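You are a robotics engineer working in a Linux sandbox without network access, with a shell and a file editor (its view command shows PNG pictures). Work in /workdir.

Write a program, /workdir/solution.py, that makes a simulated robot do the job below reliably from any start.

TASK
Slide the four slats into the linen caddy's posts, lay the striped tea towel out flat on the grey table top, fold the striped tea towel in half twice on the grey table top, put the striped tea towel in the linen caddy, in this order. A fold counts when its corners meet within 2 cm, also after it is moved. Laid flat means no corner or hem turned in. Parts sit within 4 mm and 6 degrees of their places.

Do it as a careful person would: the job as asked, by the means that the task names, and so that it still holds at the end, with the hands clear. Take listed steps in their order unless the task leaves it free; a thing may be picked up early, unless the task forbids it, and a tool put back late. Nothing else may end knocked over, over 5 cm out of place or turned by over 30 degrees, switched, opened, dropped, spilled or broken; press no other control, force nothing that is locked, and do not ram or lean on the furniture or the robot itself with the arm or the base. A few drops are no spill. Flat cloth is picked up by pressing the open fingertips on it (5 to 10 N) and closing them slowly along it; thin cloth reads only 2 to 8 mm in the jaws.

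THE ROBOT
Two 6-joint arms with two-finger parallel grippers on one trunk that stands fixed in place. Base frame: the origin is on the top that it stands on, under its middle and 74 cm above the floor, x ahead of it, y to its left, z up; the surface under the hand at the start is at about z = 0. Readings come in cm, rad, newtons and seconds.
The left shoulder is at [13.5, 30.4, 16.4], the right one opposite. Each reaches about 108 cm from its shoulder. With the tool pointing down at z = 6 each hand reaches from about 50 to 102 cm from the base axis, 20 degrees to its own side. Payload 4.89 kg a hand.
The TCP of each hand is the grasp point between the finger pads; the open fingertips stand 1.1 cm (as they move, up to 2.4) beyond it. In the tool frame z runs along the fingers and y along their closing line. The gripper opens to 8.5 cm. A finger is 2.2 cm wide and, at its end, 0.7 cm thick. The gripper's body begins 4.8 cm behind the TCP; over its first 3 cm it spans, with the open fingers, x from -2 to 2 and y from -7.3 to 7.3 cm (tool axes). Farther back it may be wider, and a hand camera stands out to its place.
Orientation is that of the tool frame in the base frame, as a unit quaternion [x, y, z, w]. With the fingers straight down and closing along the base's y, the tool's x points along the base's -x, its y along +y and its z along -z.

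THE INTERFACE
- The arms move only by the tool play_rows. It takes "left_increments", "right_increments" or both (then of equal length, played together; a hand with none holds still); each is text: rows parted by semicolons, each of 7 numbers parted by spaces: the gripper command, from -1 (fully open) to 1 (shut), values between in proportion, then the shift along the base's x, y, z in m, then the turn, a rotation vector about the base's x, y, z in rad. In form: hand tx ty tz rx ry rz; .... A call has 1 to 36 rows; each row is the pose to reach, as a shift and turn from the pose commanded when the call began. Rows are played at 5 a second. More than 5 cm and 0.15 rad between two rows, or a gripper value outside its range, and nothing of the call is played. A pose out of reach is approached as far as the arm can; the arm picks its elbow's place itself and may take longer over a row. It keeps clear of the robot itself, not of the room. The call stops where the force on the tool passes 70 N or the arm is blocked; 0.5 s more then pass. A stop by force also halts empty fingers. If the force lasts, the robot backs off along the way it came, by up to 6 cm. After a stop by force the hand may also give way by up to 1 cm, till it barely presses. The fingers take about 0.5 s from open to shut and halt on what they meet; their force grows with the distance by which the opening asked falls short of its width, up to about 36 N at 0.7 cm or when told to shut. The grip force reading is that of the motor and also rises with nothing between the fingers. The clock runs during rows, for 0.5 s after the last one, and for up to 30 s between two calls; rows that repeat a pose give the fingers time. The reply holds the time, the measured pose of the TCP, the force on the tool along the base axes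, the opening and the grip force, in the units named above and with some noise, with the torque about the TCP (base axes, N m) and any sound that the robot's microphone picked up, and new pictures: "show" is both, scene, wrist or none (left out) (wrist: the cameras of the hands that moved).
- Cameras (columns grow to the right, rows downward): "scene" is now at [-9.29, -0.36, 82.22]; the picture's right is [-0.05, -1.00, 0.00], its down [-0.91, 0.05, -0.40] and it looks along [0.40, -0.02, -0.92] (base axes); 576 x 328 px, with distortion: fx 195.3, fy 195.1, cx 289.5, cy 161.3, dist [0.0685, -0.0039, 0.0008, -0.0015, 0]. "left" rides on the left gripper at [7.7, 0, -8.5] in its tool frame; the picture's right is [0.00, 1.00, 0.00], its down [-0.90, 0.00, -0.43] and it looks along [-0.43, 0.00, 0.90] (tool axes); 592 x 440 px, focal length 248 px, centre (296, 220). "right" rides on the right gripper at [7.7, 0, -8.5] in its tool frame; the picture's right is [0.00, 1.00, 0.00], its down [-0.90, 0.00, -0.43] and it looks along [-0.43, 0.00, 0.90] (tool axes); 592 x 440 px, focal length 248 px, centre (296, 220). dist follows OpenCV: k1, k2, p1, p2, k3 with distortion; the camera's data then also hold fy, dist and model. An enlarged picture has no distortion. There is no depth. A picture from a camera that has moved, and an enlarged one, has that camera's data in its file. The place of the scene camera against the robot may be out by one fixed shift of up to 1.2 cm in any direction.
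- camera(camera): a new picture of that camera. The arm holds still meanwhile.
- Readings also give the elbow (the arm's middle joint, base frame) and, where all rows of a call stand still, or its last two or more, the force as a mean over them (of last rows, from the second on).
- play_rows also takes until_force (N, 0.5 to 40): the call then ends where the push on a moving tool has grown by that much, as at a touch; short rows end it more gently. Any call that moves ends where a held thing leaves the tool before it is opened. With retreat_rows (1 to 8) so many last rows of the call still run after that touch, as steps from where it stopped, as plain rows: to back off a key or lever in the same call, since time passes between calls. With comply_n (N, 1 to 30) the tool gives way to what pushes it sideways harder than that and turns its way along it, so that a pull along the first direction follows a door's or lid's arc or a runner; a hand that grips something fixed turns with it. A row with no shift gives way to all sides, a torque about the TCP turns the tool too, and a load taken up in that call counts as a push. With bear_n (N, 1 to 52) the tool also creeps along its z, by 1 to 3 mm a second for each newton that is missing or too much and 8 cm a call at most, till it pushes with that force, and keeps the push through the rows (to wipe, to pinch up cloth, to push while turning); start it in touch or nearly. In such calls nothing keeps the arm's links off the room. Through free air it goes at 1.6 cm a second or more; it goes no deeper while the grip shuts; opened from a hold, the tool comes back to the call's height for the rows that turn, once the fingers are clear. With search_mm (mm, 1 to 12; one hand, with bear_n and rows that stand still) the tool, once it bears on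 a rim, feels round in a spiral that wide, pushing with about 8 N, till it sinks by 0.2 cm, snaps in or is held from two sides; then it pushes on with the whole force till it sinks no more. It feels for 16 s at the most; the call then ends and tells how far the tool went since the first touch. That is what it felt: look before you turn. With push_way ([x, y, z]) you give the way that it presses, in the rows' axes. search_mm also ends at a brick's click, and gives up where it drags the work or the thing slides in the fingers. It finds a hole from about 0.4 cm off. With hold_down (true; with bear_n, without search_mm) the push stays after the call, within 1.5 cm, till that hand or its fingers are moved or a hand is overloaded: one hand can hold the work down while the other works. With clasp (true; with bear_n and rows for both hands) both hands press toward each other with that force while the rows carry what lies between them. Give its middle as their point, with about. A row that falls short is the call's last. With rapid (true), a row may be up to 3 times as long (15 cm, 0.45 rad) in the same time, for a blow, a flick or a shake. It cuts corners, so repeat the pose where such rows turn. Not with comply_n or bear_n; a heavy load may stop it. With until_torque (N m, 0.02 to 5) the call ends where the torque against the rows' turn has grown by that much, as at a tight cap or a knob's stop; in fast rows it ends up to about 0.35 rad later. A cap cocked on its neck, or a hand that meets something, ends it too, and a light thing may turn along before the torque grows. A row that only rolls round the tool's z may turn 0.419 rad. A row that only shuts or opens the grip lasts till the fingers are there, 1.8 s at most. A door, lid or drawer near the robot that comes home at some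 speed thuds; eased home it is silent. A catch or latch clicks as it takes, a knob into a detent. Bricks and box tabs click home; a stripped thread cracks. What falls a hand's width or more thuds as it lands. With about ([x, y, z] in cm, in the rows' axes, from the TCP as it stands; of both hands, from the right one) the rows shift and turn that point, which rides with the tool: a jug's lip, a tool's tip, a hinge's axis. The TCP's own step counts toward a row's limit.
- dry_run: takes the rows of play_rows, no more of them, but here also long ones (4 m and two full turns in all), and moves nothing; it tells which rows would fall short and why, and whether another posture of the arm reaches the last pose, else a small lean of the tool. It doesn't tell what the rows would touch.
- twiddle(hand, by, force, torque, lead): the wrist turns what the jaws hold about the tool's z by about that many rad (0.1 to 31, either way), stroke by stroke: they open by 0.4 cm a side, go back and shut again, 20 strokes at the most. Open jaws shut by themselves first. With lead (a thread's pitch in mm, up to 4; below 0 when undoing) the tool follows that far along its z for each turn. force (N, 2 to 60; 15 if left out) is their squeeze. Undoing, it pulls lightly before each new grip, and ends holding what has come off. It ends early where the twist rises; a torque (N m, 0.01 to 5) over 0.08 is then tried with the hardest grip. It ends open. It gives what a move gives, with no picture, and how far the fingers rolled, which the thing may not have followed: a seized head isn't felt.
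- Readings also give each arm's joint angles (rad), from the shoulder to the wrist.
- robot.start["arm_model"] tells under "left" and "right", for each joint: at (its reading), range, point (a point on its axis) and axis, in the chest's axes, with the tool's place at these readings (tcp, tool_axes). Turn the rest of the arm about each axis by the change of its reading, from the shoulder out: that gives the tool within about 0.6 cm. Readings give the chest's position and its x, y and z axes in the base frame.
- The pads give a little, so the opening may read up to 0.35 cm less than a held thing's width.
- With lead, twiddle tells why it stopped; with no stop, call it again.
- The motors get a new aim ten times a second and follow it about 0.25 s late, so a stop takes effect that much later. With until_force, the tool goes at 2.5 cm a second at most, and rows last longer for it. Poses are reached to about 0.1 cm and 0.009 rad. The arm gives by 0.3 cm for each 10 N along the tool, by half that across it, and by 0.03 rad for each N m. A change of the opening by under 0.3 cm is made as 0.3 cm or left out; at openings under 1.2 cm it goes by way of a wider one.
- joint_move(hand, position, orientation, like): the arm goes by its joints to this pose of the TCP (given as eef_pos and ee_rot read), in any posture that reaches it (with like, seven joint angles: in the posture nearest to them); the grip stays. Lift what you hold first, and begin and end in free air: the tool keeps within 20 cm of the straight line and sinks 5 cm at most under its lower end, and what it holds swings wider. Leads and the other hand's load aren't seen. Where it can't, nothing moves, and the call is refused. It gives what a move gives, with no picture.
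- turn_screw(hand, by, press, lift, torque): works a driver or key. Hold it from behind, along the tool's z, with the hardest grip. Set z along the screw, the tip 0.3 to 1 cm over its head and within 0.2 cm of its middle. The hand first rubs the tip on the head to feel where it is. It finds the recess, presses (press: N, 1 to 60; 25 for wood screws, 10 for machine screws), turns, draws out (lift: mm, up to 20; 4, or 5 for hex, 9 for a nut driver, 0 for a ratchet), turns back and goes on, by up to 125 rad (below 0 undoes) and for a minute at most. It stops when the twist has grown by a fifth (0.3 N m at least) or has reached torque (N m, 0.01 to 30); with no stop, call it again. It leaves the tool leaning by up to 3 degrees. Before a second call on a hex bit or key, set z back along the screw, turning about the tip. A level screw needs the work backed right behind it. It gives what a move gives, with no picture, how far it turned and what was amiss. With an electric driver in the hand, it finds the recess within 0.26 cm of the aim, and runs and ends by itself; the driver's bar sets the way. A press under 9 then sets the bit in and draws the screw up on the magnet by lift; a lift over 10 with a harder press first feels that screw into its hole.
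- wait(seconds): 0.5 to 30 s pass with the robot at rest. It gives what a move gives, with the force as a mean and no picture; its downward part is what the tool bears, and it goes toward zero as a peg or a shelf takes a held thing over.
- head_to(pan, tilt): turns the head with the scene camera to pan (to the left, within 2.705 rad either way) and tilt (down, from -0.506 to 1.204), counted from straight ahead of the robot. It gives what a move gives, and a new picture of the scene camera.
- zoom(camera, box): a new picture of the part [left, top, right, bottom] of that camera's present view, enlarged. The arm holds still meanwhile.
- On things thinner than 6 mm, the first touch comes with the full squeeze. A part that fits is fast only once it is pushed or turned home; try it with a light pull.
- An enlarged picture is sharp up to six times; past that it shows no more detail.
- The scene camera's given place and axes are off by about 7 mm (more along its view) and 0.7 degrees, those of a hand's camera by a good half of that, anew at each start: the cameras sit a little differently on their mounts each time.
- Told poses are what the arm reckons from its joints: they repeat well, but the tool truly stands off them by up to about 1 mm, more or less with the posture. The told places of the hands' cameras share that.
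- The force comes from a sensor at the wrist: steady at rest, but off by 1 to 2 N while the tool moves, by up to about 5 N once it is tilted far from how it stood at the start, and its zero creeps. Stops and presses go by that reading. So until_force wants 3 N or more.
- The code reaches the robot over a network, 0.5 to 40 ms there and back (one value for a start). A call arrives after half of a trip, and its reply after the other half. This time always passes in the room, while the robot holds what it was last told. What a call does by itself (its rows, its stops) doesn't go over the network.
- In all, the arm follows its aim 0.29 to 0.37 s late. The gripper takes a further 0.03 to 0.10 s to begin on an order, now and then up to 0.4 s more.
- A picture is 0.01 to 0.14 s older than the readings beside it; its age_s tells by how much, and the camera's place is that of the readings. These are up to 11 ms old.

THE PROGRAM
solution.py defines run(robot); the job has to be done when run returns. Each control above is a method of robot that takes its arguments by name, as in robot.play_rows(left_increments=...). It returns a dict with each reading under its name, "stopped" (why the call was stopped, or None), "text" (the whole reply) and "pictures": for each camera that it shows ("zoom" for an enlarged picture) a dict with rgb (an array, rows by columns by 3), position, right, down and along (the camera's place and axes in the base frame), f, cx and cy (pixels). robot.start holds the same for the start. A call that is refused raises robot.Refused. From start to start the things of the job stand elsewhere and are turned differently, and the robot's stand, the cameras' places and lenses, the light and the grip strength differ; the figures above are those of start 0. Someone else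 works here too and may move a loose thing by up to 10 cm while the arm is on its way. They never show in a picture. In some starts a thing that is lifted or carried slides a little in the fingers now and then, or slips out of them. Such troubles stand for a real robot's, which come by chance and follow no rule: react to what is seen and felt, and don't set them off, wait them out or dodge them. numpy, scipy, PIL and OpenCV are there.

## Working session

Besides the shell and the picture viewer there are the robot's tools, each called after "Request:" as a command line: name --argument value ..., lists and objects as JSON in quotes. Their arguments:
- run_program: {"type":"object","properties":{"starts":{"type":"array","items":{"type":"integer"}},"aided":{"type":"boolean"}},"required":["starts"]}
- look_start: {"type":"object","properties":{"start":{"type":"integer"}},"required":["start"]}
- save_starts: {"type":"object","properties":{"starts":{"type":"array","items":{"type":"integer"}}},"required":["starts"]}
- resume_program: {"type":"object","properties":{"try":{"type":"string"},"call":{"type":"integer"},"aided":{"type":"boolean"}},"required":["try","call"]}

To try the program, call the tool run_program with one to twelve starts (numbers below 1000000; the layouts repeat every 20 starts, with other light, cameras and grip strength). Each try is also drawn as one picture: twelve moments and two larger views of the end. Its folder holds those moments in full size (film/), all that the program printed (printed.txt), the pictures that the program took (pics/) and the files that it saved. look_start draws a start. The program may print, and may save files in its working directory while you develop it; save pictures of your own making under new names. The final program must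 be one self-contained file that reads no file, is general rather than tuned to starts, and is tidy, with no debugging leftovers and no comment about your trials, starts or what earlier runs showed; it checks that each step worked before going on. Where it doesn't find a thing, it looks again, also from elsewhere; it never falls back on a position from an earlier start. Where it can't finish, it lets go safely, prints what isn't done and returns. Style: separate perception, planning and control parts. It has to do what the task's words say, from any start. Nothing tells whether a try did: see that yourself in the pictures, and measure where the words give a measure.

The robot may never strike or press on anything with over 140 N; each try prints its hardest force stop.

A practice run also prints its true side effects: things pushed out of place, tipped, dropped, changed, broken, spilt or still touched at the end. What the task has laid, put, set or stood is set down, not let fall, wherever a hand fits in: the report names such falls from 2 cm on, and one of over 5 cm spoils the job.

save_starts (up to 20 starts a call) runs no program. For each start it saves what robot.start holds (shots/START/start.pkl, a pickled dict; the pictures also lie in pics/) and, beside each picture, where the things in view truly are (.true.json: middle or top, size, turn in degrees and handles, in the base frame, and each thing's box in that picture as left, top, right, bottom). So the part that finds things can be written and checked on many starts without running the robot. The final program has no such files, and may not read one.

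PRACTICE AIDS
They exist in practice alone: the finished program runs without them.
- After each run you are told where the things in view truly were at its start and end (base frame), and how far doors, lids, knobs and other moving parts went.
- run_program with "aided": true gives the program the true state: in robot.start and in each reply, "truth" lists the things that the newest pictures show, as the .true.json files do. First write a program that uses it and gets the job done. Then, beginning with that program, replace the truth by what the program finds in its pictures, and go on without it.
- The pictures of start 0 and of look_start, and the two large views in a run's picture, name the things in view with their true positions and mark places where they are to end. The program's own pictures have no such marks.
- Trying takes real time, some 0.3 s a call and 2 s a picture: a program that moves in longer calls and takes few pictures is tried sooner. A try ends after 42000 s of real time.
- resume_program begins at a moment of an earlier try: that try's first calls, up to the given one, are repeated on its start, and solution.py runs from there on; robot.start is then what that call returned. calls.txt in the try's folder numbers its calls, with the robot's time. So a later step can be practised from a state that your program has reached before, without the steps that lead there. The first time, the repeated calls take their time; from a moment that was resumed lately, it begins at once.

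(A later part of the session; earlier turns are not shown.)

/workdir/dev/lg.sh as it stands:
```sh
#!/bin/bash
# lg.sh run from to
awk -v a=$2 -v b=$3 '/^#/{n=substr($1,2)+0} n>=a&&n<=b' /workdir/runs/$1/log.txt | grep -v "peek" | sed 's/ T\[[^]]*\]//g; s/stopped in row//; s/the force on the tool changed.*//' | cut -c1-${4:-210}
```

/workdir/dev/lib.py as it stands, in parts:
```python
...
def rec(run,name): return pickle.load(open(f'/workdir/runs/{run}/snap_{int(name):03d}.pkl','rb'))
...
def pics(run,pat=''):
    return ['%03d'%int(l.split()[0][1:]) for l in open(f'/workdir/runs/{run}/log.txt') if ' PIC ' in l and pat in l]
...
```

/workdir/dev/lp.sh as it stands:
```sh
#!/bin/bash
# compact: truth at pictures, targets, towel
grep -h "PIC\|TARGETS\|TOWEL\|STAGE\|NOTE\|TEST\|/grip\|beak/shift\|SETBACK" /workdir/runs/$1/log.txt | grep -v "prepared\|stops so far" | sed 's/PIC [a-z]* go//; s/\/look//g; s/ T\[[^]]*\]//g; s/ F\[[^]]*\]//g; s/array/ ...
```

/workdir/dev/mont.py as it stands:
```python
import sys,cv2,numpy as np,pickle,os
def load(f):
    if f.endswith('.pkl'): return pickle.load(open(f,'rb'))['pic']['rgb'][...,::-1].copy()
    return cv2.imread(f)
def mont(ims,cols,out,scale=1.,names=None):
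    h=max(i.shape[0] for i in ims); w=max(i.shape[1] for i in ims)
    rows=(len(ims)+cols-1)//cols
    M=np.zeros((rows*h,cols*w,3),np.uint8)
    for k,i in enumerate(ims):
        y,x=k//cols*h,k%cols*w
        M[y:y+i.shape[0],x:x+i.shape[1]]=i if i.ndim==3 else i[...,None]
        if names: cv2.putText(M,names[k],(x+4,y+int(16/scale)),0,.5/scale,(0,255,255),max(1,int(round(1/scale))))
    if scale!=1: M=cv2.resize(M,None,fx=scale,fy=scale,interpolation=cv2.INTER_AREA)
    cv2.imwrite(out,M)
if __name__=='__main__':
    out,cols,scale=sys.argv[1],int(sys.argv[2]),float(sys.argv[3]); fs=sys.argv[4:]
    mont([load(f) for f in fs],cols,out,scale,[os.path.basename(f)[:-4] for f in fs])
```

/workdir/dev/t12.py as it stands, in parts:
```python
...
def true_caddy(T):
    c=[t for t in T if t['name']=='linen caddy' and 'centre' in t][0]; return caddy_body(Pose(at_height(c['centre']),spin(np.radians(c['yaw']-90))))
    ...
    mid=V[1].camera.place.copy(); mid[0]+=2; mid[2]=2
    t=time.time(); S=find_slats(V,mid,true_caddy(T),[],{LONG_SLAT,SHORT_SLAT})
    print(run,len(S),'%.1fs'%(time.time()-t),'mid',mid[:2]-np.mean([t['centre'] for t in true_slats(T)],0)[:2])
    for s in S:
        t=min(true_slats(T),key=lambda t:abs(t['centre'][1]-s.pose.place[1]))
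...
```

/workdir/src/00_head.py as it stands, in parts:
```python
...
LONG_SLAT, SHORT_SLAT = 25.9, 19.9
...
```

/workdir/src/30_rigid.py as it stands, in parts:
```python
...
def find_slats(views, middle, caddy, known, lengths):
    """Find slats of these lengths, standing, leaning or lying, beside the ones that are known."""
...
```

```bash
cd /workdir/dev; python3 - <<'EOF'
s=open('t12.py').read()
s=s.replace("{LONG_SLAT,SHORT_SLAT})\n","{LONG_SLAT,SHORT_SLAT}); n=len(S)\n    if n<4: S+=find_slats(V,mid,true_caddy(T),S,{LONG_SLAT,SHORT_SLAT})\n").replace("for s in S:","for s in S[n:]:")
open('t12.py','w').write(s)
EOF
python3 t12.py ../runs/056_*; cd ..; bash dev/lg.sh 056_start52 40 400 170 | grep -v "trim\|/shift\|rest\|find_grooves/move" | sed 's/(\[\[.*//' | tail -50;  bash dev/lg.sh 056_start41 40 900 170 | grep -v "trim\|/shift\|rest\|find_grooves/move" | sed 's/(\[\[.*//' | tail -12
```

```text
056_start41 4 4.7s mid [ 0.899 -0.734]
    19.9 19.9 [-0.009  0.038  0.001] [-177.2    0.1   -0.2] -177.0 0.90
056_start42 4 5.0s mid [2.971 1.747]
    19.9 19.9 [-0.017  0.062  0.09 ] [173.7   0.2  -0.1] 174.0 0.97
056_start43 4 4.0s mid [-0.074  0.485]
    19.9 19.9 [0.009 0.005 0.064] [-178.5    0.2   -0.9] -178.0 0.88
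056_start44 4 4.9s mid [3.095 1.889]
    19.9 19.9 [-0.037 -0.083  0.12 ] [-173.6    0.1   -0.3] -173.0 0.87
056_start45 4 4.6s mid [1.577 3.861]
    19.9 19.9 [-0.203 -0.016  0.096] [176.    0.1  -0.1] 176.0 0.79
056_start46 4 4.0s mid [0.383 0.895]
    19.9 19.9 [ 0.059 -0.045  0.052] [-176.5    0.1   -0.6] -176.0 0.90
056_start47 4 4.9s mid [0.521 1.931]
    19.9 19.9 [-0.162  0.041  0.139] [-178.2    0.1   -0.1] -178.0 0.84
056_start48 4 4.6s mid [0.683 1.033]
    19.9 19.9 [ 0.03  -0.065  0.086] [-179.5    0.1   -0.4] -179.0 0.99
056_start49 4 3.8s mid [0.69  1.093]
    19.9 19.9 [0.096 0.011 0.038] [-179.4    0.    -0.6] -179.0 0.86
056_start52 4 4.1s mid [-0.525  0.299]
    19.9 19.9 [-0.002  0.009  0.096] [176.8   0.1  -2.2] 177.0 0.75
056_start54 4 4.5s mid [3.233 3.266]
    19.9 19.9 [0.016 0.06  0.029] [175.6   0.1  -0. ] 176.0 0.93
#64 t=98.3 ake_stock/inspect/view_from/travel/move/complete | l [55.22, -21.5, 29.73] y-0.1 F[-0.6, 0.4, -0.2] op2.2 | r [48.01, -42.0, 30.04] y0.2 F[-0.5, 0.6, 0.1] op2.
#66 PIC left go/fit_all/take_stock/inspect/view_from/look 
#67 t=101.5 ake_stock/inspect/view_from/travel/move/complete | l [55.32, -3.42, 29.67] y-0.1 F[-0.5, 0.1, 0.0] op2.2 | r [48.03, -41.97, 30.04] y0.2 F[-0.2, 0.6, 0.2] op2
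#69 PIC left go/fit_all/take_stock/inspect/view_from/look 
#70 t=104.6 ake_stock/inspect/view_from/travel/move/complete | l [55.37, 14.54, 29.76] y-0.1 F[-0.5, 0.0, 0.3] op2.2 | r [48.03, -41.97, 30.04] y0.2 F[-0.1, 0.4, -0.2] op
#72 PIC left go/fit_all/take_stock/inspect/view_from/look 
#73 t=109.8 fit_all/take_stock/overview/travel/move/complete | l [57.96, 29.99, 35.99] y-0.1 F[-0.2, 0.3, -0.3] op2.2 | r [57.97, -11.93, 35.99] y0.2 F[-0.5, -0.3, -0.5] 
#74 PIC scene go/fit_all/take_stock/overview/look 
#75 t=112.7 ake_stock/inspect/view_from/travel/move/complete | l [57.15, 12.36, 29.7] y-1.6 F[-0.2, 0.2, 0.2] op2.2 | r [48.02, -42.02, 30.04] y0.2 F[-0.5, 0.3, 0.0] op2.
#77 PIC left go/fit_all/take_stock/inspect/view_from/look 
#78 t=116.1 ake_stock/inspect/view_from/travel/move/complete | l [57.59, 30.37, 29.77] y-1.5 F[-0.5, 0.4, -0.5] op2.2 | r [48.01, -41.96, 30.04] y0.2 F[-0.5, 0.6, -0.2] o
#80 PIC left go/fit_all/take_stock/inspect/view_from/look 
#81 t=119.2 ake_stock/inspect/view_from/travel/move/complete | l [58.11, 48.39, 29.71] y-1.6 F[-0.8, 0.1, -0.2] op2.2 | r [48.01, -41.96, 30.04] y0.2 F[-0.3, 0.2, -0.3] o
#83 PIC left go/fit_all/take_stock/inspect/view_from/look 
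#84 t=123.8 go/fit_all/advance/approach/travel/move/complete | l [52.87, 26.61, 16.77] y-3.2 F[-0.5, 0.4, 0.0] op2.2 
#85 PIC left go/fit_all/advance/approach/look 
#86 t=125.2 go/fit_all/advance/pick/move/complete | l [52.94, 26.61, 9.28] y-3.2 F[-0.2, 0.3, 0.1] op2.2 
#87 t=127.8 go/fit_all/advance/pick/push | l [52.97, 26.59, 4.76] y-3.2 F[-0.5, 0.3, 0.1] op2.2 
#88 t=128.9 go/fit_all/advance/pick/grip | l [52.96, 26.59, 4.76] y-3.2 F[-0.7, 0.1, 1.5] op0.6 
#89 t=130.4 go/fit_all/advance/pick/carry/move/complete | l [52.96, 26.59, 12.1] y-3.2 F[-0.6, 0.4, -1.0] op0.6 
#90 t=134.1 go/fit_all/advance/slide_in/carry/move/complete | l [59.55, 11.57, 12.07] y-71.0 F[-0.6, 0.6, 0.2] op0.0 STOP  15 (left hand): the held thing left the tool; t
#91 t=135.2 go/fit_all/let_go/grip | l [59.55, 11.57, 12.06] y-71.0 F[-0.5, 0.7, 0.2] op2.2 
#92 t=136.4 go/fit_all/let_go/move/complete | l [59.49, 11.58, 20.1] y-71.0 F[-0.4, 0.5, -0.3] op2.2 
#93 t=139.5 eck_slats/measure/view_from/travel/move/complete | l [55.31, 12.38, 31.77] y-0.0 F[-0.3, 0.1, 0.0] op2.2 | r [48.0, -41.97, 30.04] y0.2 F[-0.6, 0.4, -0.2] op2
#95 PIC left ll/take_stock/check_slats/measure/view_from/look 
#96 PIC left go/fit_all/take_stock/check_slats/look 
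#97 t=143.9 ake_stock/inspect/view_from/travel/move/complete | l [44.09, 1.03, 29.74] y-71.1 F[-0.4, 0.9, -0.1] op2.2 | r [48.0, -41.97, 30.04] y0.2 F[-0.4, 0.3, 0.1] op2
#99 PIC left go/fit_all/take_stock/inspect/view_from/look 
#100 t=147.1 ake_stock/inspect/view_from/travel/move/complete | l [61.15, 6.9, 29.67] y-71.0 F[-1.4, 0.5, 0.0] op2.2 | r [48.01, -41.97, 30.04] y0.2 F[-0.3, 0.2, 0.1] op2
#102 PIC left go/fit_all/take_stock/inspect/view_from/look 
#103 t=150.4 ake_stock/inspect/view_from/travel/move/complete | l [78.1, 12.77, 29.66] y-71.1 F[-1.0, 0.6, -0.1] op2.2 | r [48.01, -41.97, 30.04] y0.2 F[-0.5, 0.3, -0.2] 
#105 PIC left go/fit_all/take_stock/inspect/view_from/look 
#106 t=155.1 go/fit_all/advance/approach/travel/move/complete | l [58.04, 14.94, 16.84] y-56.1 F[-0.5, 0.7, 0.0] op2.2 
#107 PIC left go/fit_all/advance/approach/look 
#108 t=156.5 go/fit_all/advance/pick/move/complete | l [58.07, 14.94, 9.27] y-56.1 F[-0.4, 0.3, 0.0] op2.2 
#109 t=159.0 go/fit_all/advance/pick/push | l [58.05, 14.94, 4.79] y-56.1 F[-0.3, 0.3, -0.2] op2.2 
#110 t=160.1 go/fit_all/advance/pick/grip | l [58.04, 14.94, 4.8] y-56.1 F[-0.9, 0.3, 0.5] op0.6 
#111 t=161.6 go/fit_all/advance/pick/carry/move/complete | l [58.02, 14.95, 12.13] y-56.1 F[-0.6, 0.6, -0.9] op0.6 
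#112 t=164.2 go/fit_all/advance/slide_in/carry/move/complete | l [61.44, 7.37, 12.08] y-90.2 F[-0.3, 0.7, -0.2] op0.0 STOP  10 (left hand): the held thing left the tool; 
#113 t=165.2 go/fit_all/let_go/grip | l [61.43, 7.37, 12.07] y-90.2 F[-0.7, 0.7, -0.1] op2.2 
#114 t=166.5 go/fit_all/let_go/move/complete | l [61.38, 7.39, 20.11] y-90.2 F[-0.4, 0.4, -0.6] op2.2 
#115 t=170.2 eck_slats/measure/view_from/travel/move/complete | l [55.28, 12.4, 31.77] y0.1 F[-0.4, 0.3, -0.2] op2.2 | r [48.0, -41.97, 30.04] y0.2 F[-0.6, 0.4, -0.4] op2
#117 PIC left ll/take_stock/check_slats/measure/view_from/look 
#118 PIC left go/fit_all/take_stock/check_slats/look 
#119 t=175.2 ake_stock/inspect/view_from/travel/move/complete | l [43.39, 2.47, 29.76] y-90.1 F[0.1, 0.8, -0.1] op2.2 | r [48.0, -41.97, 30.04] y0.2 F[-0.3, 0.6, -0.1] op
#121 PIC left go/fit_all/take_stock/inspect/view_from/look 
#122 t=178.4 ake_stock/inspect/view_from/travel/move/complete | l [61.41, 2.43, 29.71] y-90.0 F[-0.4, 1.2, -0.3] op2.2 | r [48.01, -41.98, 30.04] y0.2 F[-0.5, 0.4, -0.2] 
#124 PIC left go/fit_all/take_stock/inspect/view_from/look 
#125 t=181.5 ake_stock/inspect/view_from/travel/move/complete | l [78.36, 2.49, 29.69] y-90.0 F[-0.8, 0.8, 0.0] op2.2 | r [48.01, -41.99, 30.04] y0.2 F[-0.5, 0.4, -0.1] o
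  NOTE left hand out of reach, approached as far as the arm can: row 7 (row 7: joint 3 at its end (1 is at the shoulder); short by 1.0 cm and 0.0 rad)
#615 t=800.5 ake_stock/inspect/view_from/travel/move/complete | l [57.54, 6.68, 29.68] y19.1 F[0.5, 0.1, -0.1] op2.2 | r [47.89, -41.94, 30.0] y-0.1 F[0.3, -0.2, 0.1] op2
#617 PIC left go/fit_all/take_stock/inspect/view_from/look 
#618 t=803.7 ake_stock/inspect/view_from/travel/move/complete | l [51.59, 23.62, 29.7] y19.3 F[0.4, 0.2, -0.1] op2.2 | r [47.89, -41.93, 30.0] y-0.1 F[0.4, -0.4, 0.0] op2
#620 PIC left go/fit_all/take_stock/inspect/view_from/look 
#621 t=807.9 fit_all/take_stock/overview/travel/move/complete | l [58.02, 29.97, 35.99] y-0.3 F[-0.2, 0.7, -0.6] op2.2 | r [57.92, -11.96, 36.02] y-0.1 F[-0.2, -1.0, -0.1
#622 PIC scene go/fit_all/take_stock/overview/look 
#623 t=811.0 ake_stock/inspect/view_from/travel/move/complete | l [49.5, -7.99, 29.72] y-67.8 F[0.2, 1.1, -0.2] op2.2 | r [47.93, -41.95, 29.96] y-0.1 F[0.0, -0.3, 0.1] o
#625 PIC left go/fit_all/take_stock/inspect/view_from/look 
#626 t=814.1 ake_stock/inspect/view_from/travel/move/complete | l [66.16, -1.03, 29.71] y-67.6 F[-0.5, 0.4, -0.2] op2.2 | r [47.94, -41.96, 29.96] y-0.1 F[0.2, -0.3, 0.1]
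#628 PIC left go/fit_all/take_stock/inspect/view_from/look 
#629 t=817.1 ake_stock/inspect/view_from/travel/move/complete | l [78.57, 4.21, 29.65] y-67.6 F[-0.1, 0.4, -0.4] op2.2 | r [47.95, -41.96, 29.96] y-0.1 F[0.0, -0.2, 0.0] 
  NOTE left hand out of reach, approached as far as the arm can: row 6 (row 6: joint 3 at its end (1 is at the shoulder); short by 2.0 cm and 0.0 rad)
```

```bash
cd /workdir; bash dev/lg.sh 056_start40 0 30 260 | grep -v "rest" | sed 's/(\[\[.*//; s/ F\[[^]]*\]//g' | tail -12; for s in 43 44 45 46 48 49; do echo == $s; bash dev/lp.sh 056_start$s 230 | sed -n '/STAGE slats/,$p' | grep -v "/grip" | tail -17; done
```

```text
#7 t=11.6 go/calibrate/view_from/travel/move/complete | l [54.44, 2.06, 29.72] y-0.0 op2.21 | r [48.0, -41.99, 30.02] y0.0 op2.16 
#9 PIC left go/calibrate/view_from/look 
#10 t=16.5 go/calibrate/view_from/travel/move/complete | l [64.51, 12.05, 29.75] y-89.9 op2.21 | r [48.01, -41.98, 30.02] y0.0 op2.16 
#12 PIC left go/calibrate/view_from/look 
#13 t=20.3 go/calibrate/view_from/travel/move/complete | l [34.47, 12.02, 29.72] y-89.8 op2.21 | r [48.0, -41.97, 30.02] y0.0 op2.16 
#15 PIC left go/calibrate/view_from/look 
#16 t=25.4 go/calibrate/view_from/travel/move/complete | l [47.98, 42.04, 29.97] y0.2 op2.21 | r [54.1, 1.59, 29.74] y-0.1 op2.16 
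#18 PIC right go/calibrate/view_from/look 
#19 t=30.2 go/calibrate/view_from/travel/move/complete | l [47.97, 42.02, 29.98] y0.2 op2.21 | r [34.15, 21.53, 29.73] y89.7 op2.16 
#21 PIC right go/calibrate/view_from/look 
#22 t=33.7 go/calibrate/view_from/travel/move/complete | l [47.97, 42.02, 29.98] y0.2 op2.21 | r [41.63, 30.07, 29.64] y47.9 op2.16 
  NOTE right hand out of reach, approached as far as the arm can: row 8 (row 8: the arm would meet the other arm; short by 0.4 cm and 0.017 rad)
== 43
TOWEL  area 1.01 size [30.25 45.94 31.32 45.  ] uneven 1.5 oblong [[30.9, -8.4], [61.1, -6.4], [64.2, -52.2], [32.9, -53.4]] [([33.0, -53.3], 1.03), ([64.1, -52.1], 1.0), ([61.0, -6.5], 1.01), ([31.1, -8.5], 0.99)]
STAGE flat 218
#239 /fold_lengthwise/overview ([[54.9, -72.5, -2.8], [56.0, -73.7, 0.0], [56.0, -28.4, 1.0], [56.0, -28.7, 0.7]], 0.51, 1.7)
TOWEL  area 0.48 size [15.74 42.13 16.17 43.07] uneven 1.0 oblong [[40.6, -27.3], [56.3, -28.2], [56.3, -70.4], [40.1, -70.4]] [([56.2, -70.3], 1.07), ([56.2, -28.3], 1.01)]
STAGE fold1 239
#242 /fold_across/take_overhang/corner_at_edge ([[54.9, -72.5, -2.8], [56.0, -73.7, 0.0], [56.0, -28.4, 1.0], [56.0, -28.7, 0.7]], 0.51, 1.7)
TEST edge [ 55.45 -74.09  -1.4 ]
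#252 /fold_across/corner_at_edge ([[53.3, -65.0, 13.9], [55.6, -61.9, 16.5], [57.3, -73.3, -0.6], [55.3, -72.3, -0.1]], 0.26, 16.6)
TEST edge [ 56.3  -72.87  -0.35]
#258 /overview ([[53.1, -72.8, -0.5], [55.9, -73.9, 1.7], [57.3, -73.3, -1.5], [55.4, -72.6, -0.8]], 0.27, 4.6)
TOWEL  area 0.23 size [17.48 18.56 16.82 18.24] uneven 0.4 oblong [[40.5, -52.1], [58.0, -51.8], [57.8, -70.3], [41.0, -70.3]] [([57.9, -51.9], 1.02)]
STAGE fold2 258
#261 /stow/take_overhang/corner_at_edge ([[53.1, -72.8, -0.5], [55.9, -73.9, 1.7], [57.3, -73.3, -1.5], [55.4, -72.6, -0.8]], 0.27, 4.6)
TEST edge [ 55.43 -73.39  -0.28]
#273 /view_from ([[33.1, 1.2, 3.0], [33.6, -0.1, 4.6], [33.0, -0.6, 0.9], [33.5, 1.1, 1.5]], 0.26, 5.6)
STAGE stowed 273
#276 /check_slats/measure/view_from ([[33.1, 1.2, 3.0], [33.6, -0.1, 4.6], [33.0, -0.6, 0.9], [33.5, 1.1, 1.5]], 0.26, 5.6)
== 44
TOWEL  area 0.99 size [25.54 46.46 30.95 46.53] uneven 3.3 oblong [[40.2, 1.0], [65.7, 2.7], [69.0, -43.6], [38.1, -45.5]] [([38.2, -45.4], 1.05), ([68.8, -43.5], 0.99), ([65.6, 2.6], 1.04)]
#235 /spread/overview ([[69.7, -46.5, 0.1], [38.2, -46.0, 0.1], [38.5, -0.9, 0.7], [69.1, -0.8, 0.2]], 1.0, 1.5)
TOWEL  area 1.03 size [30.96 45.88 31.74 45.42] uneven 1.3 oblong [[38.3, -0.7], [69.3, -0.7], [69.8, -46.6], [38.1, -46.1]] [([38.2, -46.0], 1.02), ([69.5, -46.6], 1.04), ([69.0, -0.7], 0.98), ([38.4, -0.8], 1.06)]
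STAGE flat 235
#254 /fold_lengthwise/overview ([[60.5, -63.4, -2.0], [61.2, -62.5, -1.0], [60.5, -17.7, 0.4], [61.3, -18.9, 0.6]], 0.52, 1.3)
TOWEL  area 0.49 size [15.24 42.84 16.18 43.54] uneven 0.9 oblong [[45.5, -17.0], [60.8, -17.6], [61.4, -60.5], [45.2, -60.5]] [([61.3, -60.4], 1.1), ([60.7, -17.7], 0.68)]
STAGE fold1 254
#257 /fold_across/take_overhang/corner_at_edge ([[60.5, -63.4, -2.0], [61.2, -62.5, -1.0], [60.5, -17.7, 0.4], [61.3, -18.9, 0.6]], 0.52, 1.3)
TEST edge [ 60.85 -63.62  -1.5 ]
#267 /fold_across/corner_at_edge ([[57.0, -56.0, 14.0], [57.5, -56.7, 13.2], [59.6, -62.9, -0.8], [60.7, -62.6, -0.9]], 0.26, 16.4)
TEST edge [ 60.15 -63.04  -0.85]
#273 /overview ([[59.1, -63.4, 0.5], [57.7, -62.7, 0.2], [59.6, -62.9, -0.7], [60.7, -62.6, -0.9]], 0.26, 2.3)
TOWEL  area 0.23 size [16.46 18.79 16.38 19.3 ] uneven 0.6 oblong [[44.8, -41.2], [61.3, -41.6], [61.1, -60.4], [44.7, -60.5]] [([61.0, -60.3], 1.1), ([61.2, -41.7], 1.05)]
STAGE fold2 273
#276 /stow/take_overhang/corner_at_edge ([[59.1, -63.4, 0.5], [57.7, -62.7, 0.2], [59.6, -62.9, -0.7], [60.7, -62.6, -0.9]], 0.26, 2.3)
TEST edge [ 59.28 -63.03  -0.23]
  NOTE right hand out of reach, approached as far as the arm can: row 23 (row 23: joint 3 at its end (1 is at the shoulder); short by 1.1 cm and 0.017 rad)
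== 45
TOWEL  area 1.03 size [30.83 46.11 31.7  45.86] uneven 1.3 oblong [[34.6, -8.8], [65.4, -8.6], [65.6, -54.7], [33.9, -54.6]] [([34.2, -54.7], 1.03), ([65.4, -54.6], 1.04), ([65.3, -8.7], 0.97), ([34.7, -8.9], 0.82)]
STAGE flat 442
#465 /fold_lengthwise/overview ([[54.4, -72.8, -2.4], [55.4, -73.2, 1.0], [55.6, -28.0, 0.1], [55.8, -28.6, 0.1]], 0.52, 1.7)
TOWEL  area 0.49 size [15.52 42.33 16.15 43.61] uneven 1.0 oblong [[40.1, -26.8], [55.6, -28.0], [55.8, -70.3], [39.6, -70.4]] [([55.7, -70.2], 1.06), ([55.5, -28.1], 0.97)]
STAGE fold1 465
#468 /fold_across/take_overhang/corner_at_edge ([[54.4, -72.8, -2.4], [55.4, -73.2, 1.0], [55.6, -28.0, 0.1], [55.8, -28.6, 0.1]], 0.52, 1.7)
TEST edge [ 54.9  -73.73  -0.7 ]
#478 /fold_across/corner_at_edge ([[53.8, -64.3, 15.1], [54.7, -60.6, 16.0], [56.1, -73.5, -1.2], [56.7, -72.1, 1.6]], 0.28, 16.0)
TEST edge [ 56.4  -72.99   0.2 ]
#484 /overview ([[55.4, -73.3, -0.1], [57.3, -71.8, 1.8], [56.1, -73.7, -0.9], [57.1, -72.3, 0.4]], 0.26, 2.7)
TOWEL  area 0.22 size [16.52 19.17 16.39 18.24] uneven 0.6 oblong [[40.8, -52.1], [57.3, -51.2], [57.3, -70.3], [40.9, -70.4]] [([57.2, -70.2], 1.06), ([57.2, -51.3], 1.03)]
STAGE fold2 484
#487 /stow/take_overhang/corner_at_edge ([[55.4, -73.3, -0.1], [57.3, -71.8, 1.8], [56.1, -73.7, -0.9], [57.1, -72.3, 0.4]], 0.26, 2.7)
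TEST edge [ 56.47 -72.83   0.3 ]
#499 /view_from ([[38.0, -0.4, 2.3], [42.1, 2.7, 1.5], [31.8, 0.4, 2.4], [33.9, -0.3, 3.5]], 0.25, 4.7)
STAGE stowed 499
#502 /check_slats/measure/view_from ([[38.0, -0.4, 2.3], [42.1, 2.7, 1.5], [31.8, 0.4, 2.4], [33.9, -0.3, 3.5]], 0.25, 4.7)
== 46
TOWEL  area 1.02 size [30.69 45.71 31.29 45.73] uneven 1.0 oblong [[33.2, -8.2], [63.9, -9.1], [63.7, -54.8], [32.4, -53.9]] [([32.5, -53.8], 1.03), ([63.4, -54.8], 0.97), ([63.8, -9.2], 1.03), ([33.3, -8.3], 0.98)]
STAGE flat 316
#335 /fold_lengthwise/overview ([[55.8, -72.7, -0.8], [56.0, -72.5, -0.7], [54.1, -27.3, 0.1], [51.6, -27.5, 0.3]], 0.52, 1.7)
TOWEL  area 0.50 size [16.47 43.21 15.94 43.01] uneven 1.3 oblong [[37.7, -27.5], [54.2, -27.2], [56.3, -70.4], [40.3, -70.4]] [([56.2, -70.3], 1.04)]
STAGE fold1 335
#338 /fold_across/take_overhang/corner_at_edge ([[55.8, -72.7, -0.8], [56.0, -72.5, -0.7], [54.1, -27.3, 0.1], [51.6, -27.5, 0.3]], 0.52, 1.7)
TEST edge [ 55.9  -72.84  -0.75]
#348 /fold_across/corner_at_edge ([[53.7, -65.5, 13.7], [53.9, -66.2, 13.8], [57.3, -72.5, 0.7], [54.5, -73.2, -0.4]], 0.29, 15.9)
TEST edge [ 55.9  -72.88   0.15]
#354 /overview ([[54.7, -72.7, 0.2], [54.4, -73.2, 0.3], [57.3, -72.6, 0.7], [54.5, -73.3, -0.3]], 0.28, 2.9)
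TOWEL  area 0.24 size [16.94 18.69 17.44 18.85] uneven 0.5 oblong [[40.8, -51.5], [57.7, -51.7], [57.8, -70.4], [40.4, -70.4]] []
STAGE fold2 354
#357 /stow/take_overhang/corner_at_edge ([[54.7, -72.7, 0.2], [54.4, -73.2, 0.3], [57.3, -72.6, 0.7], [54.5, -73.3, -0.3]], 0.28, 2.9)
TEST edge [ 55.22 -72.96   0.22]
#369 /view_from ([[32.5, -0.9, 1.6], [32.0, -0.5, 1.7], [32.7, -2.5, 1.8], [32.0, 0.5, 1.7]], 0.27, 3.6)
STAGE stowed 369
#372 /check_slats/measure/view_from ([[32.5, -0.9, 1.6], [32.0, -0.5, 1.7], [32.7, -2.5, 1.8], [32.0, 0.5, 1.7]], 0.27, 3.6)
== 48
TOWEL  area 1.03 size [30.4  45.69 31.7  46.24] uneven 1.1 oblong [[33.3, -7.8], [63.8, -8.1], [65.3, -53.8], [33.6, -54.0]] [([33.7, -53.9], 1.02), ([65.1, -53.7], 1.06), ([63.6, -8.2], 0.95), ([33.5, -7.9], 0.94)]
STAGE flat 269
#290 /fold_lengthwise/overview ([[55.8, -74.1, -1.7], [56.2, -73.1, -1.8], [55.6, -28.1, 0.1], [55.7, -29.8, 1.3]], 0.51, 1.8)
TOWEL  area 0.49 size [15.15 42.6  16.35 43.15] uneven 1.2 oblong [[40.6, -27.6], [55.8, -28.0], [56.6, -70.6], [40.3, -70.7]] [([56.5, -70.5], 1.06), ([55.8, -28.3], 0.98)]
STAGE fold1 290
#293 /fold_across/take_overhang/corner_at_edge ([[55.8, -74.1, -1.7], [56.2, -73.1, -1.8], [55.6, -28.1, 0.1], [55.7, -29.8, 1.3]], 0.51, 1.8)
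TEST edge [ 56.   -74.37  -1.75]
#303 /fold_across/corner_at_edge ([[54.8, -63.9, 15.7], [55.5, -63.7, 14.0], [57.2, -73.4, -0.9], [57.4, -72.7, -0.5]], 0.26, 16.1)
TEST edge [ 57.3  -73.25  -0.7 ]
#309 /overview ([[56.0, -73.6, 0.5], [55.6, -69.9, 1.4], [57.2, -73.6, -1.0], [57.5, -72.8, -0.6]], 0.26, 3.4)
TOWEL  area 0.22 size [15.91 19.05 16.35 18.49] uneven 0.5 oblong [[41.4, -52.3], [57.3, -51.6], [58.4, -70.6], [42.1, -70.8]] [([58.3, -70.5], 0.46), ([57.7, -52.2], 1.0)]
STAGE fold2 309
#312 /stow/take_overhang/corner_at_edge ([[56.0, -73.6, 0.5], [55.6, -69.9, 1.4], [57.2, -73.6, -1.0], [57.5, -72.8, -0.6]], 0.26, 3.4)
TEST edge [ 56.58 -72.59   0.07]
#324 /view_from ([[38.0, -0.7, 2.5], [39.5, -0.2, 3.7], [35.5, -1.0, 2.0], [39.2, 2.8, 0.9]], 0.26, 4.6)
STAGE stowed 324
#327 /check_slats/measure/view_from ([[38.0, -0.7, 2.5], [39.5, -0.2, 3.7], [35.5, -1.0, 2.0], [39.2, 2.8, 0.9]], 0.26, 4.6)
== 49
TOWEL  area 1.02 size [30.15 45.34 30.95 45.57] uneven 1.4 oblong [[28.2, -17.3], [58.3, -18.1], [59.1, -63.4], [28.2, -62.8]] [([28.5, -62.9], 1.04), ([58.8, -63.5], 1.05), ([58.4, -18.4], 0.83), ([28.3, -17.4], 0.91)]
STAGE flat 329
#348 /fold_lengthwise/overview ([[50.8, -74.0, -1.0], [50.8, -73.0, -0.5], [50.5, -28.0, 0.1], [50.8, -29.9, 0.3]], 0.52, 1.4)
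TOWEL  area 0.49 size [15.24 42.47 16.2  43.2 ] uneven 0.9 oblong [[35.4, -27.2], [50.6, -28.0], [51.5, -70.4], [35.3, -70.4]] [([51.5, -70.2], 1.06), ([50.5, -28.1], 1.0)]
STAGE fold1 348
#351 /fold_across/take_overhang/corner_at_edge ([[50.8, -74.0, -1.0], [50.8, -73.0, -0.5], [50.5, -28.0, 0.1], [50.8, -29.9, 0.3]], 0.52, 1.4)
TEST edge [ 50.8  -73.66  -0.75]
#361 /fold_across/corner_at_edge ([[49.0, -66.2, 15.4], [49.0, -65.3, 13.7], [51.3, -73.2, -0.1], [52.2, -72.0, 0.9]], 0.26, 16.6)
TEST edge [ 51.75 -72.61   0.4 ]
#367 /overview ([[51.2, -73.0, 1.3], [50.1, -71.7, 1.2], [51.3, -73.4, 0.4], [52.3, -72.0, 0.9]], 0.26, 2.6)
TOWEL  area 0.23 size [16.2  19.39 16.46 19.08] uneven 0.6 oblong [[35.7, -51.4], [51.9, -51.1], [53.2, -70.4], [36.7, -70.4]] [([51.8, -51.2], 1.04)]
STAGE fold2 367
#370 /stow/take_overhang/corner_at_edge ([[51.2, -73.0, 1.3], [50.1, -71.7, 1.2], [51.3, -73.4, 0.4], [52.3, -72.0, 0.9]], 0.26, 2.6)
TEST edge [ 51.23 -72.53   0.95]
#382 /view_from ([[27.0, -0.7, 2.9], [28.2, -0.6, 2.5], [26.7, -0.1, 3.1], [27.5, -1.2, 2.2]], 0.26, 4.0)
STAGE stowed 382
#385 /check_slats/measure/view_from ([[27.0, -0.7, 2.9], [28.2, -0.6, 2.5], [26.7, -0.1, 3.1], [27.5, -1.2, 2.2]], 0.26, 4.0)
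```

```bash
cd /workdir; ls -lt dev/x*.py dev/base*.py | head -8; grep -n "aside" dev/x[1-8].py | cut -c1-200 | head -20; python3 - <<'EOF'
import sys; sys.path.insert(0,'/workdir/dev')
from lib import *
rows=[]
for s in (43,45,46,48,49):
    run='056_start%d'%s; P=pics(run,'corner_at_edge'); V=[p for p in pics(run,'view_from') if p>P[-1]][:1]
    rows.append(np.hstack([cv2.resize(rec(run,n)['pic']['rgb'][...,::-1],(360,270),interpolation=cv2.INTER_AREA) for n in P+V]))
cv2.imwrite('/workdir/v/a.png',np.vstack(rows))
EOF
```

```text
-rw-r--r-- 1 agent agent  2119 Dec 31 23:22 dev/x5.py
-rw-r--r-- 1 agent agent  9676 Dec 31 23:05 dev/x7.py
-rw-r--r-- 1 agent agent  9374 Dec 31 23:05 dev/base12.py
-rw-r--r-- 1 agent agent  7615 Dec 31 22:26 dev/base11.py
-rw-r--r-- 1 agent agent  8623 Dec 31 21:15 dev/base10.py
-rw-r--r-- 1 agent agent  7981 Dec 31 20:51 dev/base9.py
-rw-r--r-- 1 agent agent  8072 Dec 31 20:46 dev/base8.py
-rw-r--r-- 1 agent agent 10826 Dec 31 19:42 dev/base7.py
dev/x4.py:12:    for w, inside, aside in [(2.0, 0.5, 1.2), (1.5, 0.3, 1.2), (2.4, 0.7, 1.2), (2.0, 1.5, 1.2), (3.5, 1.2, 1.2)]:
dev/x4.py:15:        spot = FL + aside * e + inside * n
dev/x5.py:26:    TUNE['aside'] = [5.0, 6.0, 7.0][seed() % 3]; log(TUNE)
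dev/x6.py:33:def crease_pinches(towel, aside):
dev/x6.py:36:    way = unit(far - near); near, far = near + aside * way, far - aside * way
dev/x6.py:58:    rail = crease_pinches(towel, P['aside'][n])
dev/x6.py:80:P = dict(press=0.28, aside=(1.5, 1.5), w=(5.0, 5.0), z=(0.6, 0.9))
dev/x7.py:83:    rail = Rail((left + right) / 2, distance(left, right) - 2 * P['aside1'], 0.0, heading(left - right) - np.pi / 2)
dev/x7.py:129:    c = true_corners(self); r = c[c[:, 1] < -55].mean(axis=0); x = r[0] - P['aside']; depth = e - 0.1 - r[1]
dev/x7.py:135:    c = true_corners(self); low = c[np.argsort(c[:, 2])[:2]].mean(axis=0); x = low[0] - P['aside']
dev/x7.py:140:    r = true_corners(self).mean(axis=0); x = r[0] - P['aside']
dev/x7.py:145:    def at(d, z, tilt=0.0): return Hold(*(caddy.place[:2] + d * direction(a) - (7.8 - P['aside']) * left_of(direction(a))), z, tilt, a - np.pi / 2)
dev/x7.py:149:P = dict(press=0.22, tension=1.5, aside1=2.2, w=(4.6,), x=(39,), tilt=1.3, aside=6.0)
dev/x8.py:33:def crease_pinches(towel, aside):
dev/x8.py:36:    way = unit(far - near); near, far = near + aside * way, far - aside * way
dev/x8.py:58:    rail = crease_pinches(towel, P['aside'][n])
```

View /workdir/v/a.png

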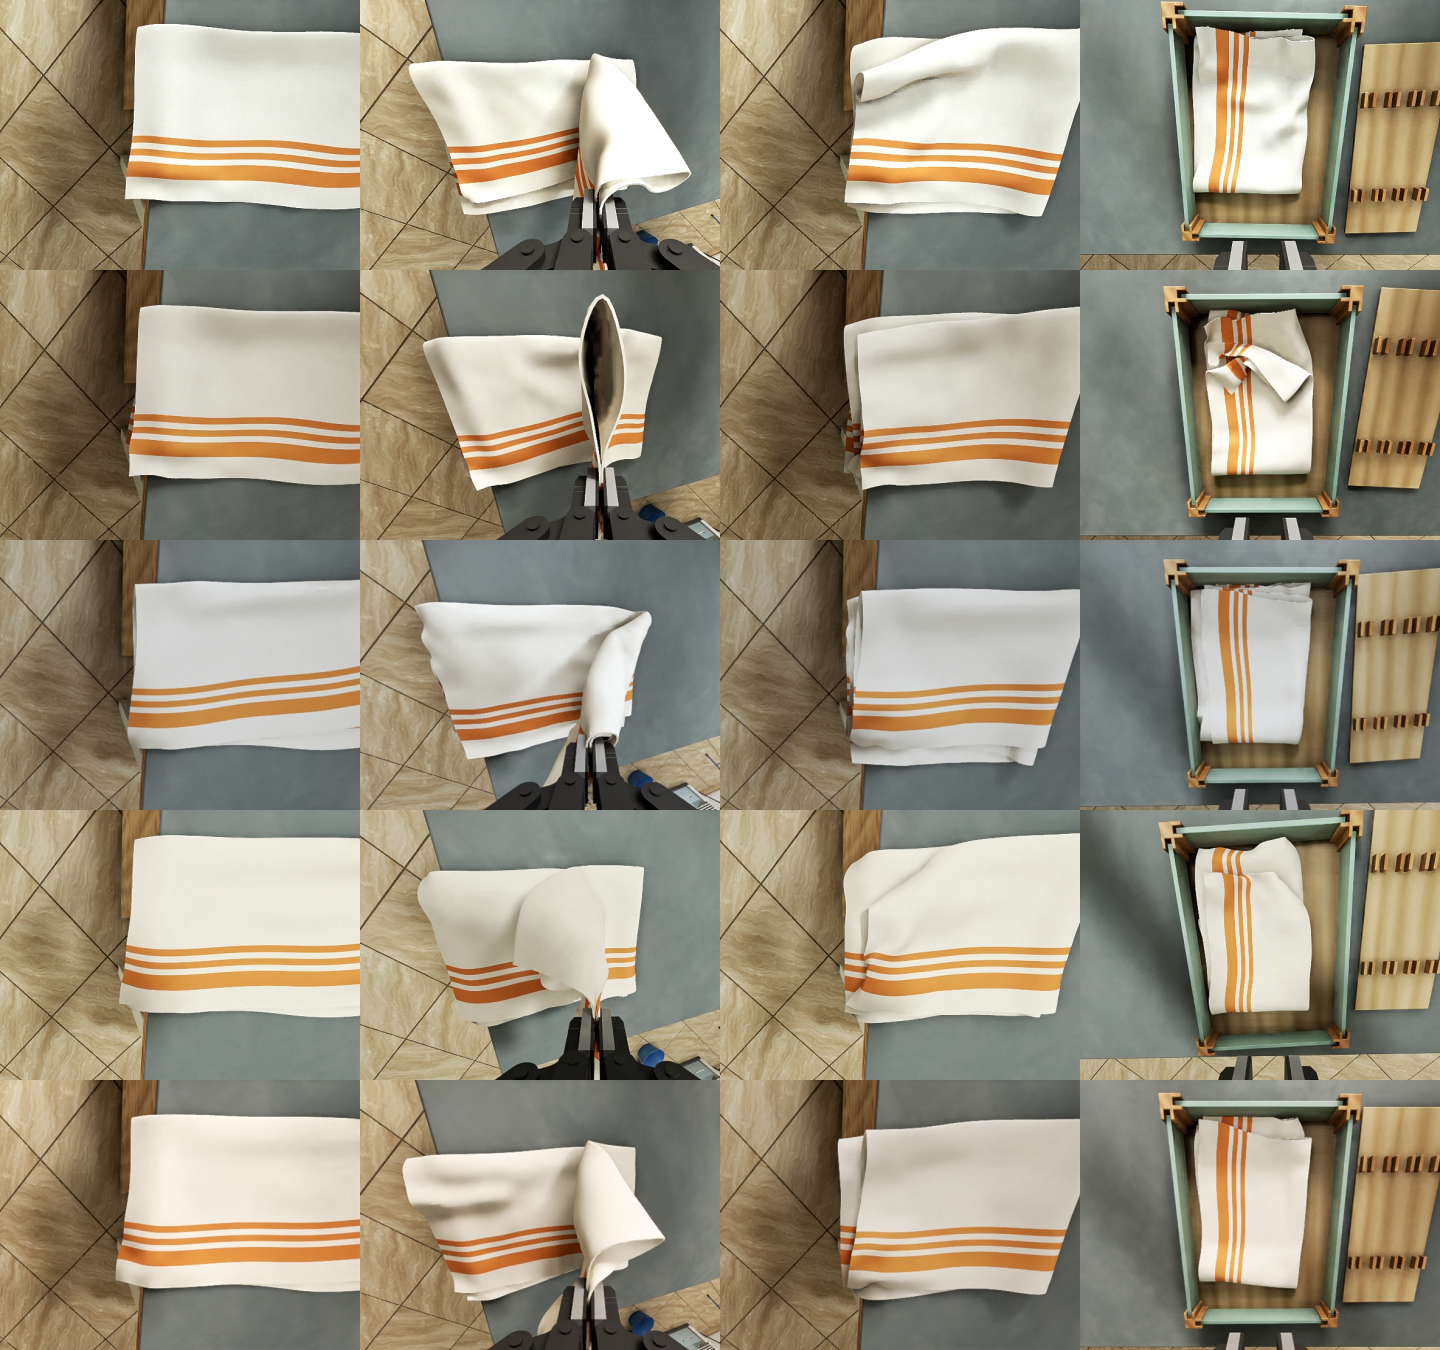

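```bash
cd /workdir; for r in runs/056_* runs/055_* runs/054_*; do f=$(ls -tr $r/snap_*.pkl | head -1); l=$(ls -tr $r/snap_*.pkl | tail -1); echo $r $(stat -c %y $f | cut -c12-19) $(stat -c %y $l | cut -c12-19) $(grep "^#" $r/log.txt | grep " t=" | tail -1 | cut -d' ' -f1-2); done; for f in runs/056_start43/snap_*.pkl; do echo -n "$(basename $f .pkl | cut -c6-) $(stat -c %y $f | cut -c15-19); "; done; grep -n "STAGE" -B1 runs/056_start43/log.txt | cut -c1-60; grep "^#\(110\|217\|238\|257\|272\) " runs/056_start43/log.txt | cut -c1-30
```

```text
runs/056_start40 23:24:10 23:24:37 #22 t=33.7
runs/056_start41 23:24:06 23:38:56 #629 t=817.1
runs/056_start42 23:24:09 23:32:48 #316 t=435.9
runs/056_start43 23:23:47 23:46:49 #275 t=522.8
runs/056_start44 23:24:08 23:44:43 #281 t=512.8
runs/056_start45 23:23:47 23:53:06 #501 t=821.5
runs/056_start46 23:23:47 00:01:59 #371 t=740.1
runs/056_start47 23:24:08 23:59:15 #473 t=860.0
runs/056_start48 23:24:08 23:53:32 #326 t=632.1
runs/056_start49 23:23:46 23:53:27 #384 t=684.8
runs/056_start52 23:23:47 23:26:58 #125 t=181.5
runs/056_start54 23:23:46 00:17:36 #515 t=1109.0
runs/055_start2 23:05:46 23:14:07 #70 t=277.2
runs/054_start1 22:35:42 22:46:17 #67 t=313.0
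003 23:47; 006 23:52; 009 23:56; 012 24:00; 015 24:07; 018 24:13; 021 24:17; 024 24:21; 027 24:26; 030 24:31; 032 24:34; 035 24:38; 038 24:41; 041 24:44; 043 25:00; 049 25:11; 062 25:35; 063 25:36; 065 25:39; 071 25:51; 084 26:11; 085 26:12; 087 26:15; 097 26:29; 098 26:30; 101 26:34; 104 26:37; 107 26:39; 109 26:44; 115 26:54; 128 27:15; 129 27:16; 131 27:19; 137 27:29; 150 27:52; 153 27:56; 166 29:58; 193 34:34; 218 37:04; 239 39:59; 242 40:04; 252 42:42; 258 43:28; 261 43:32; 273 46:45; 276 46:49; 154-CADDY 46.76340608358807 7.887224008224152 -1.45211962134
155:STAGE slats 150
--
238-TOWEL  area 1.01 size [30.25 45.94 31.32 45.  ] uneven 1
239:STAGE flat 218
--
263-TOWEL  area 0.48 size [15.74 42.13 16.17 43.07] uneven 1
264:STAGE fold1 239
--
286-TOWEL  area 0.23 size [17.48 18.56 16.82 18.24] uneven 0
287:STAGE fold2 258
--
303-#273 PIC right go/view_from/look ([[33.1, 1.2, 3.0], [33
304:STAGE stowed 273
#110 t=161.2 go/fit_all/advanc
#217 t=365.7 go/spread/look/ov
#238 t=424.6 go/fold_lengthwis
#257 t=476.2 go/look/overview/
#272 t=518.1 go/view_from/rest
```

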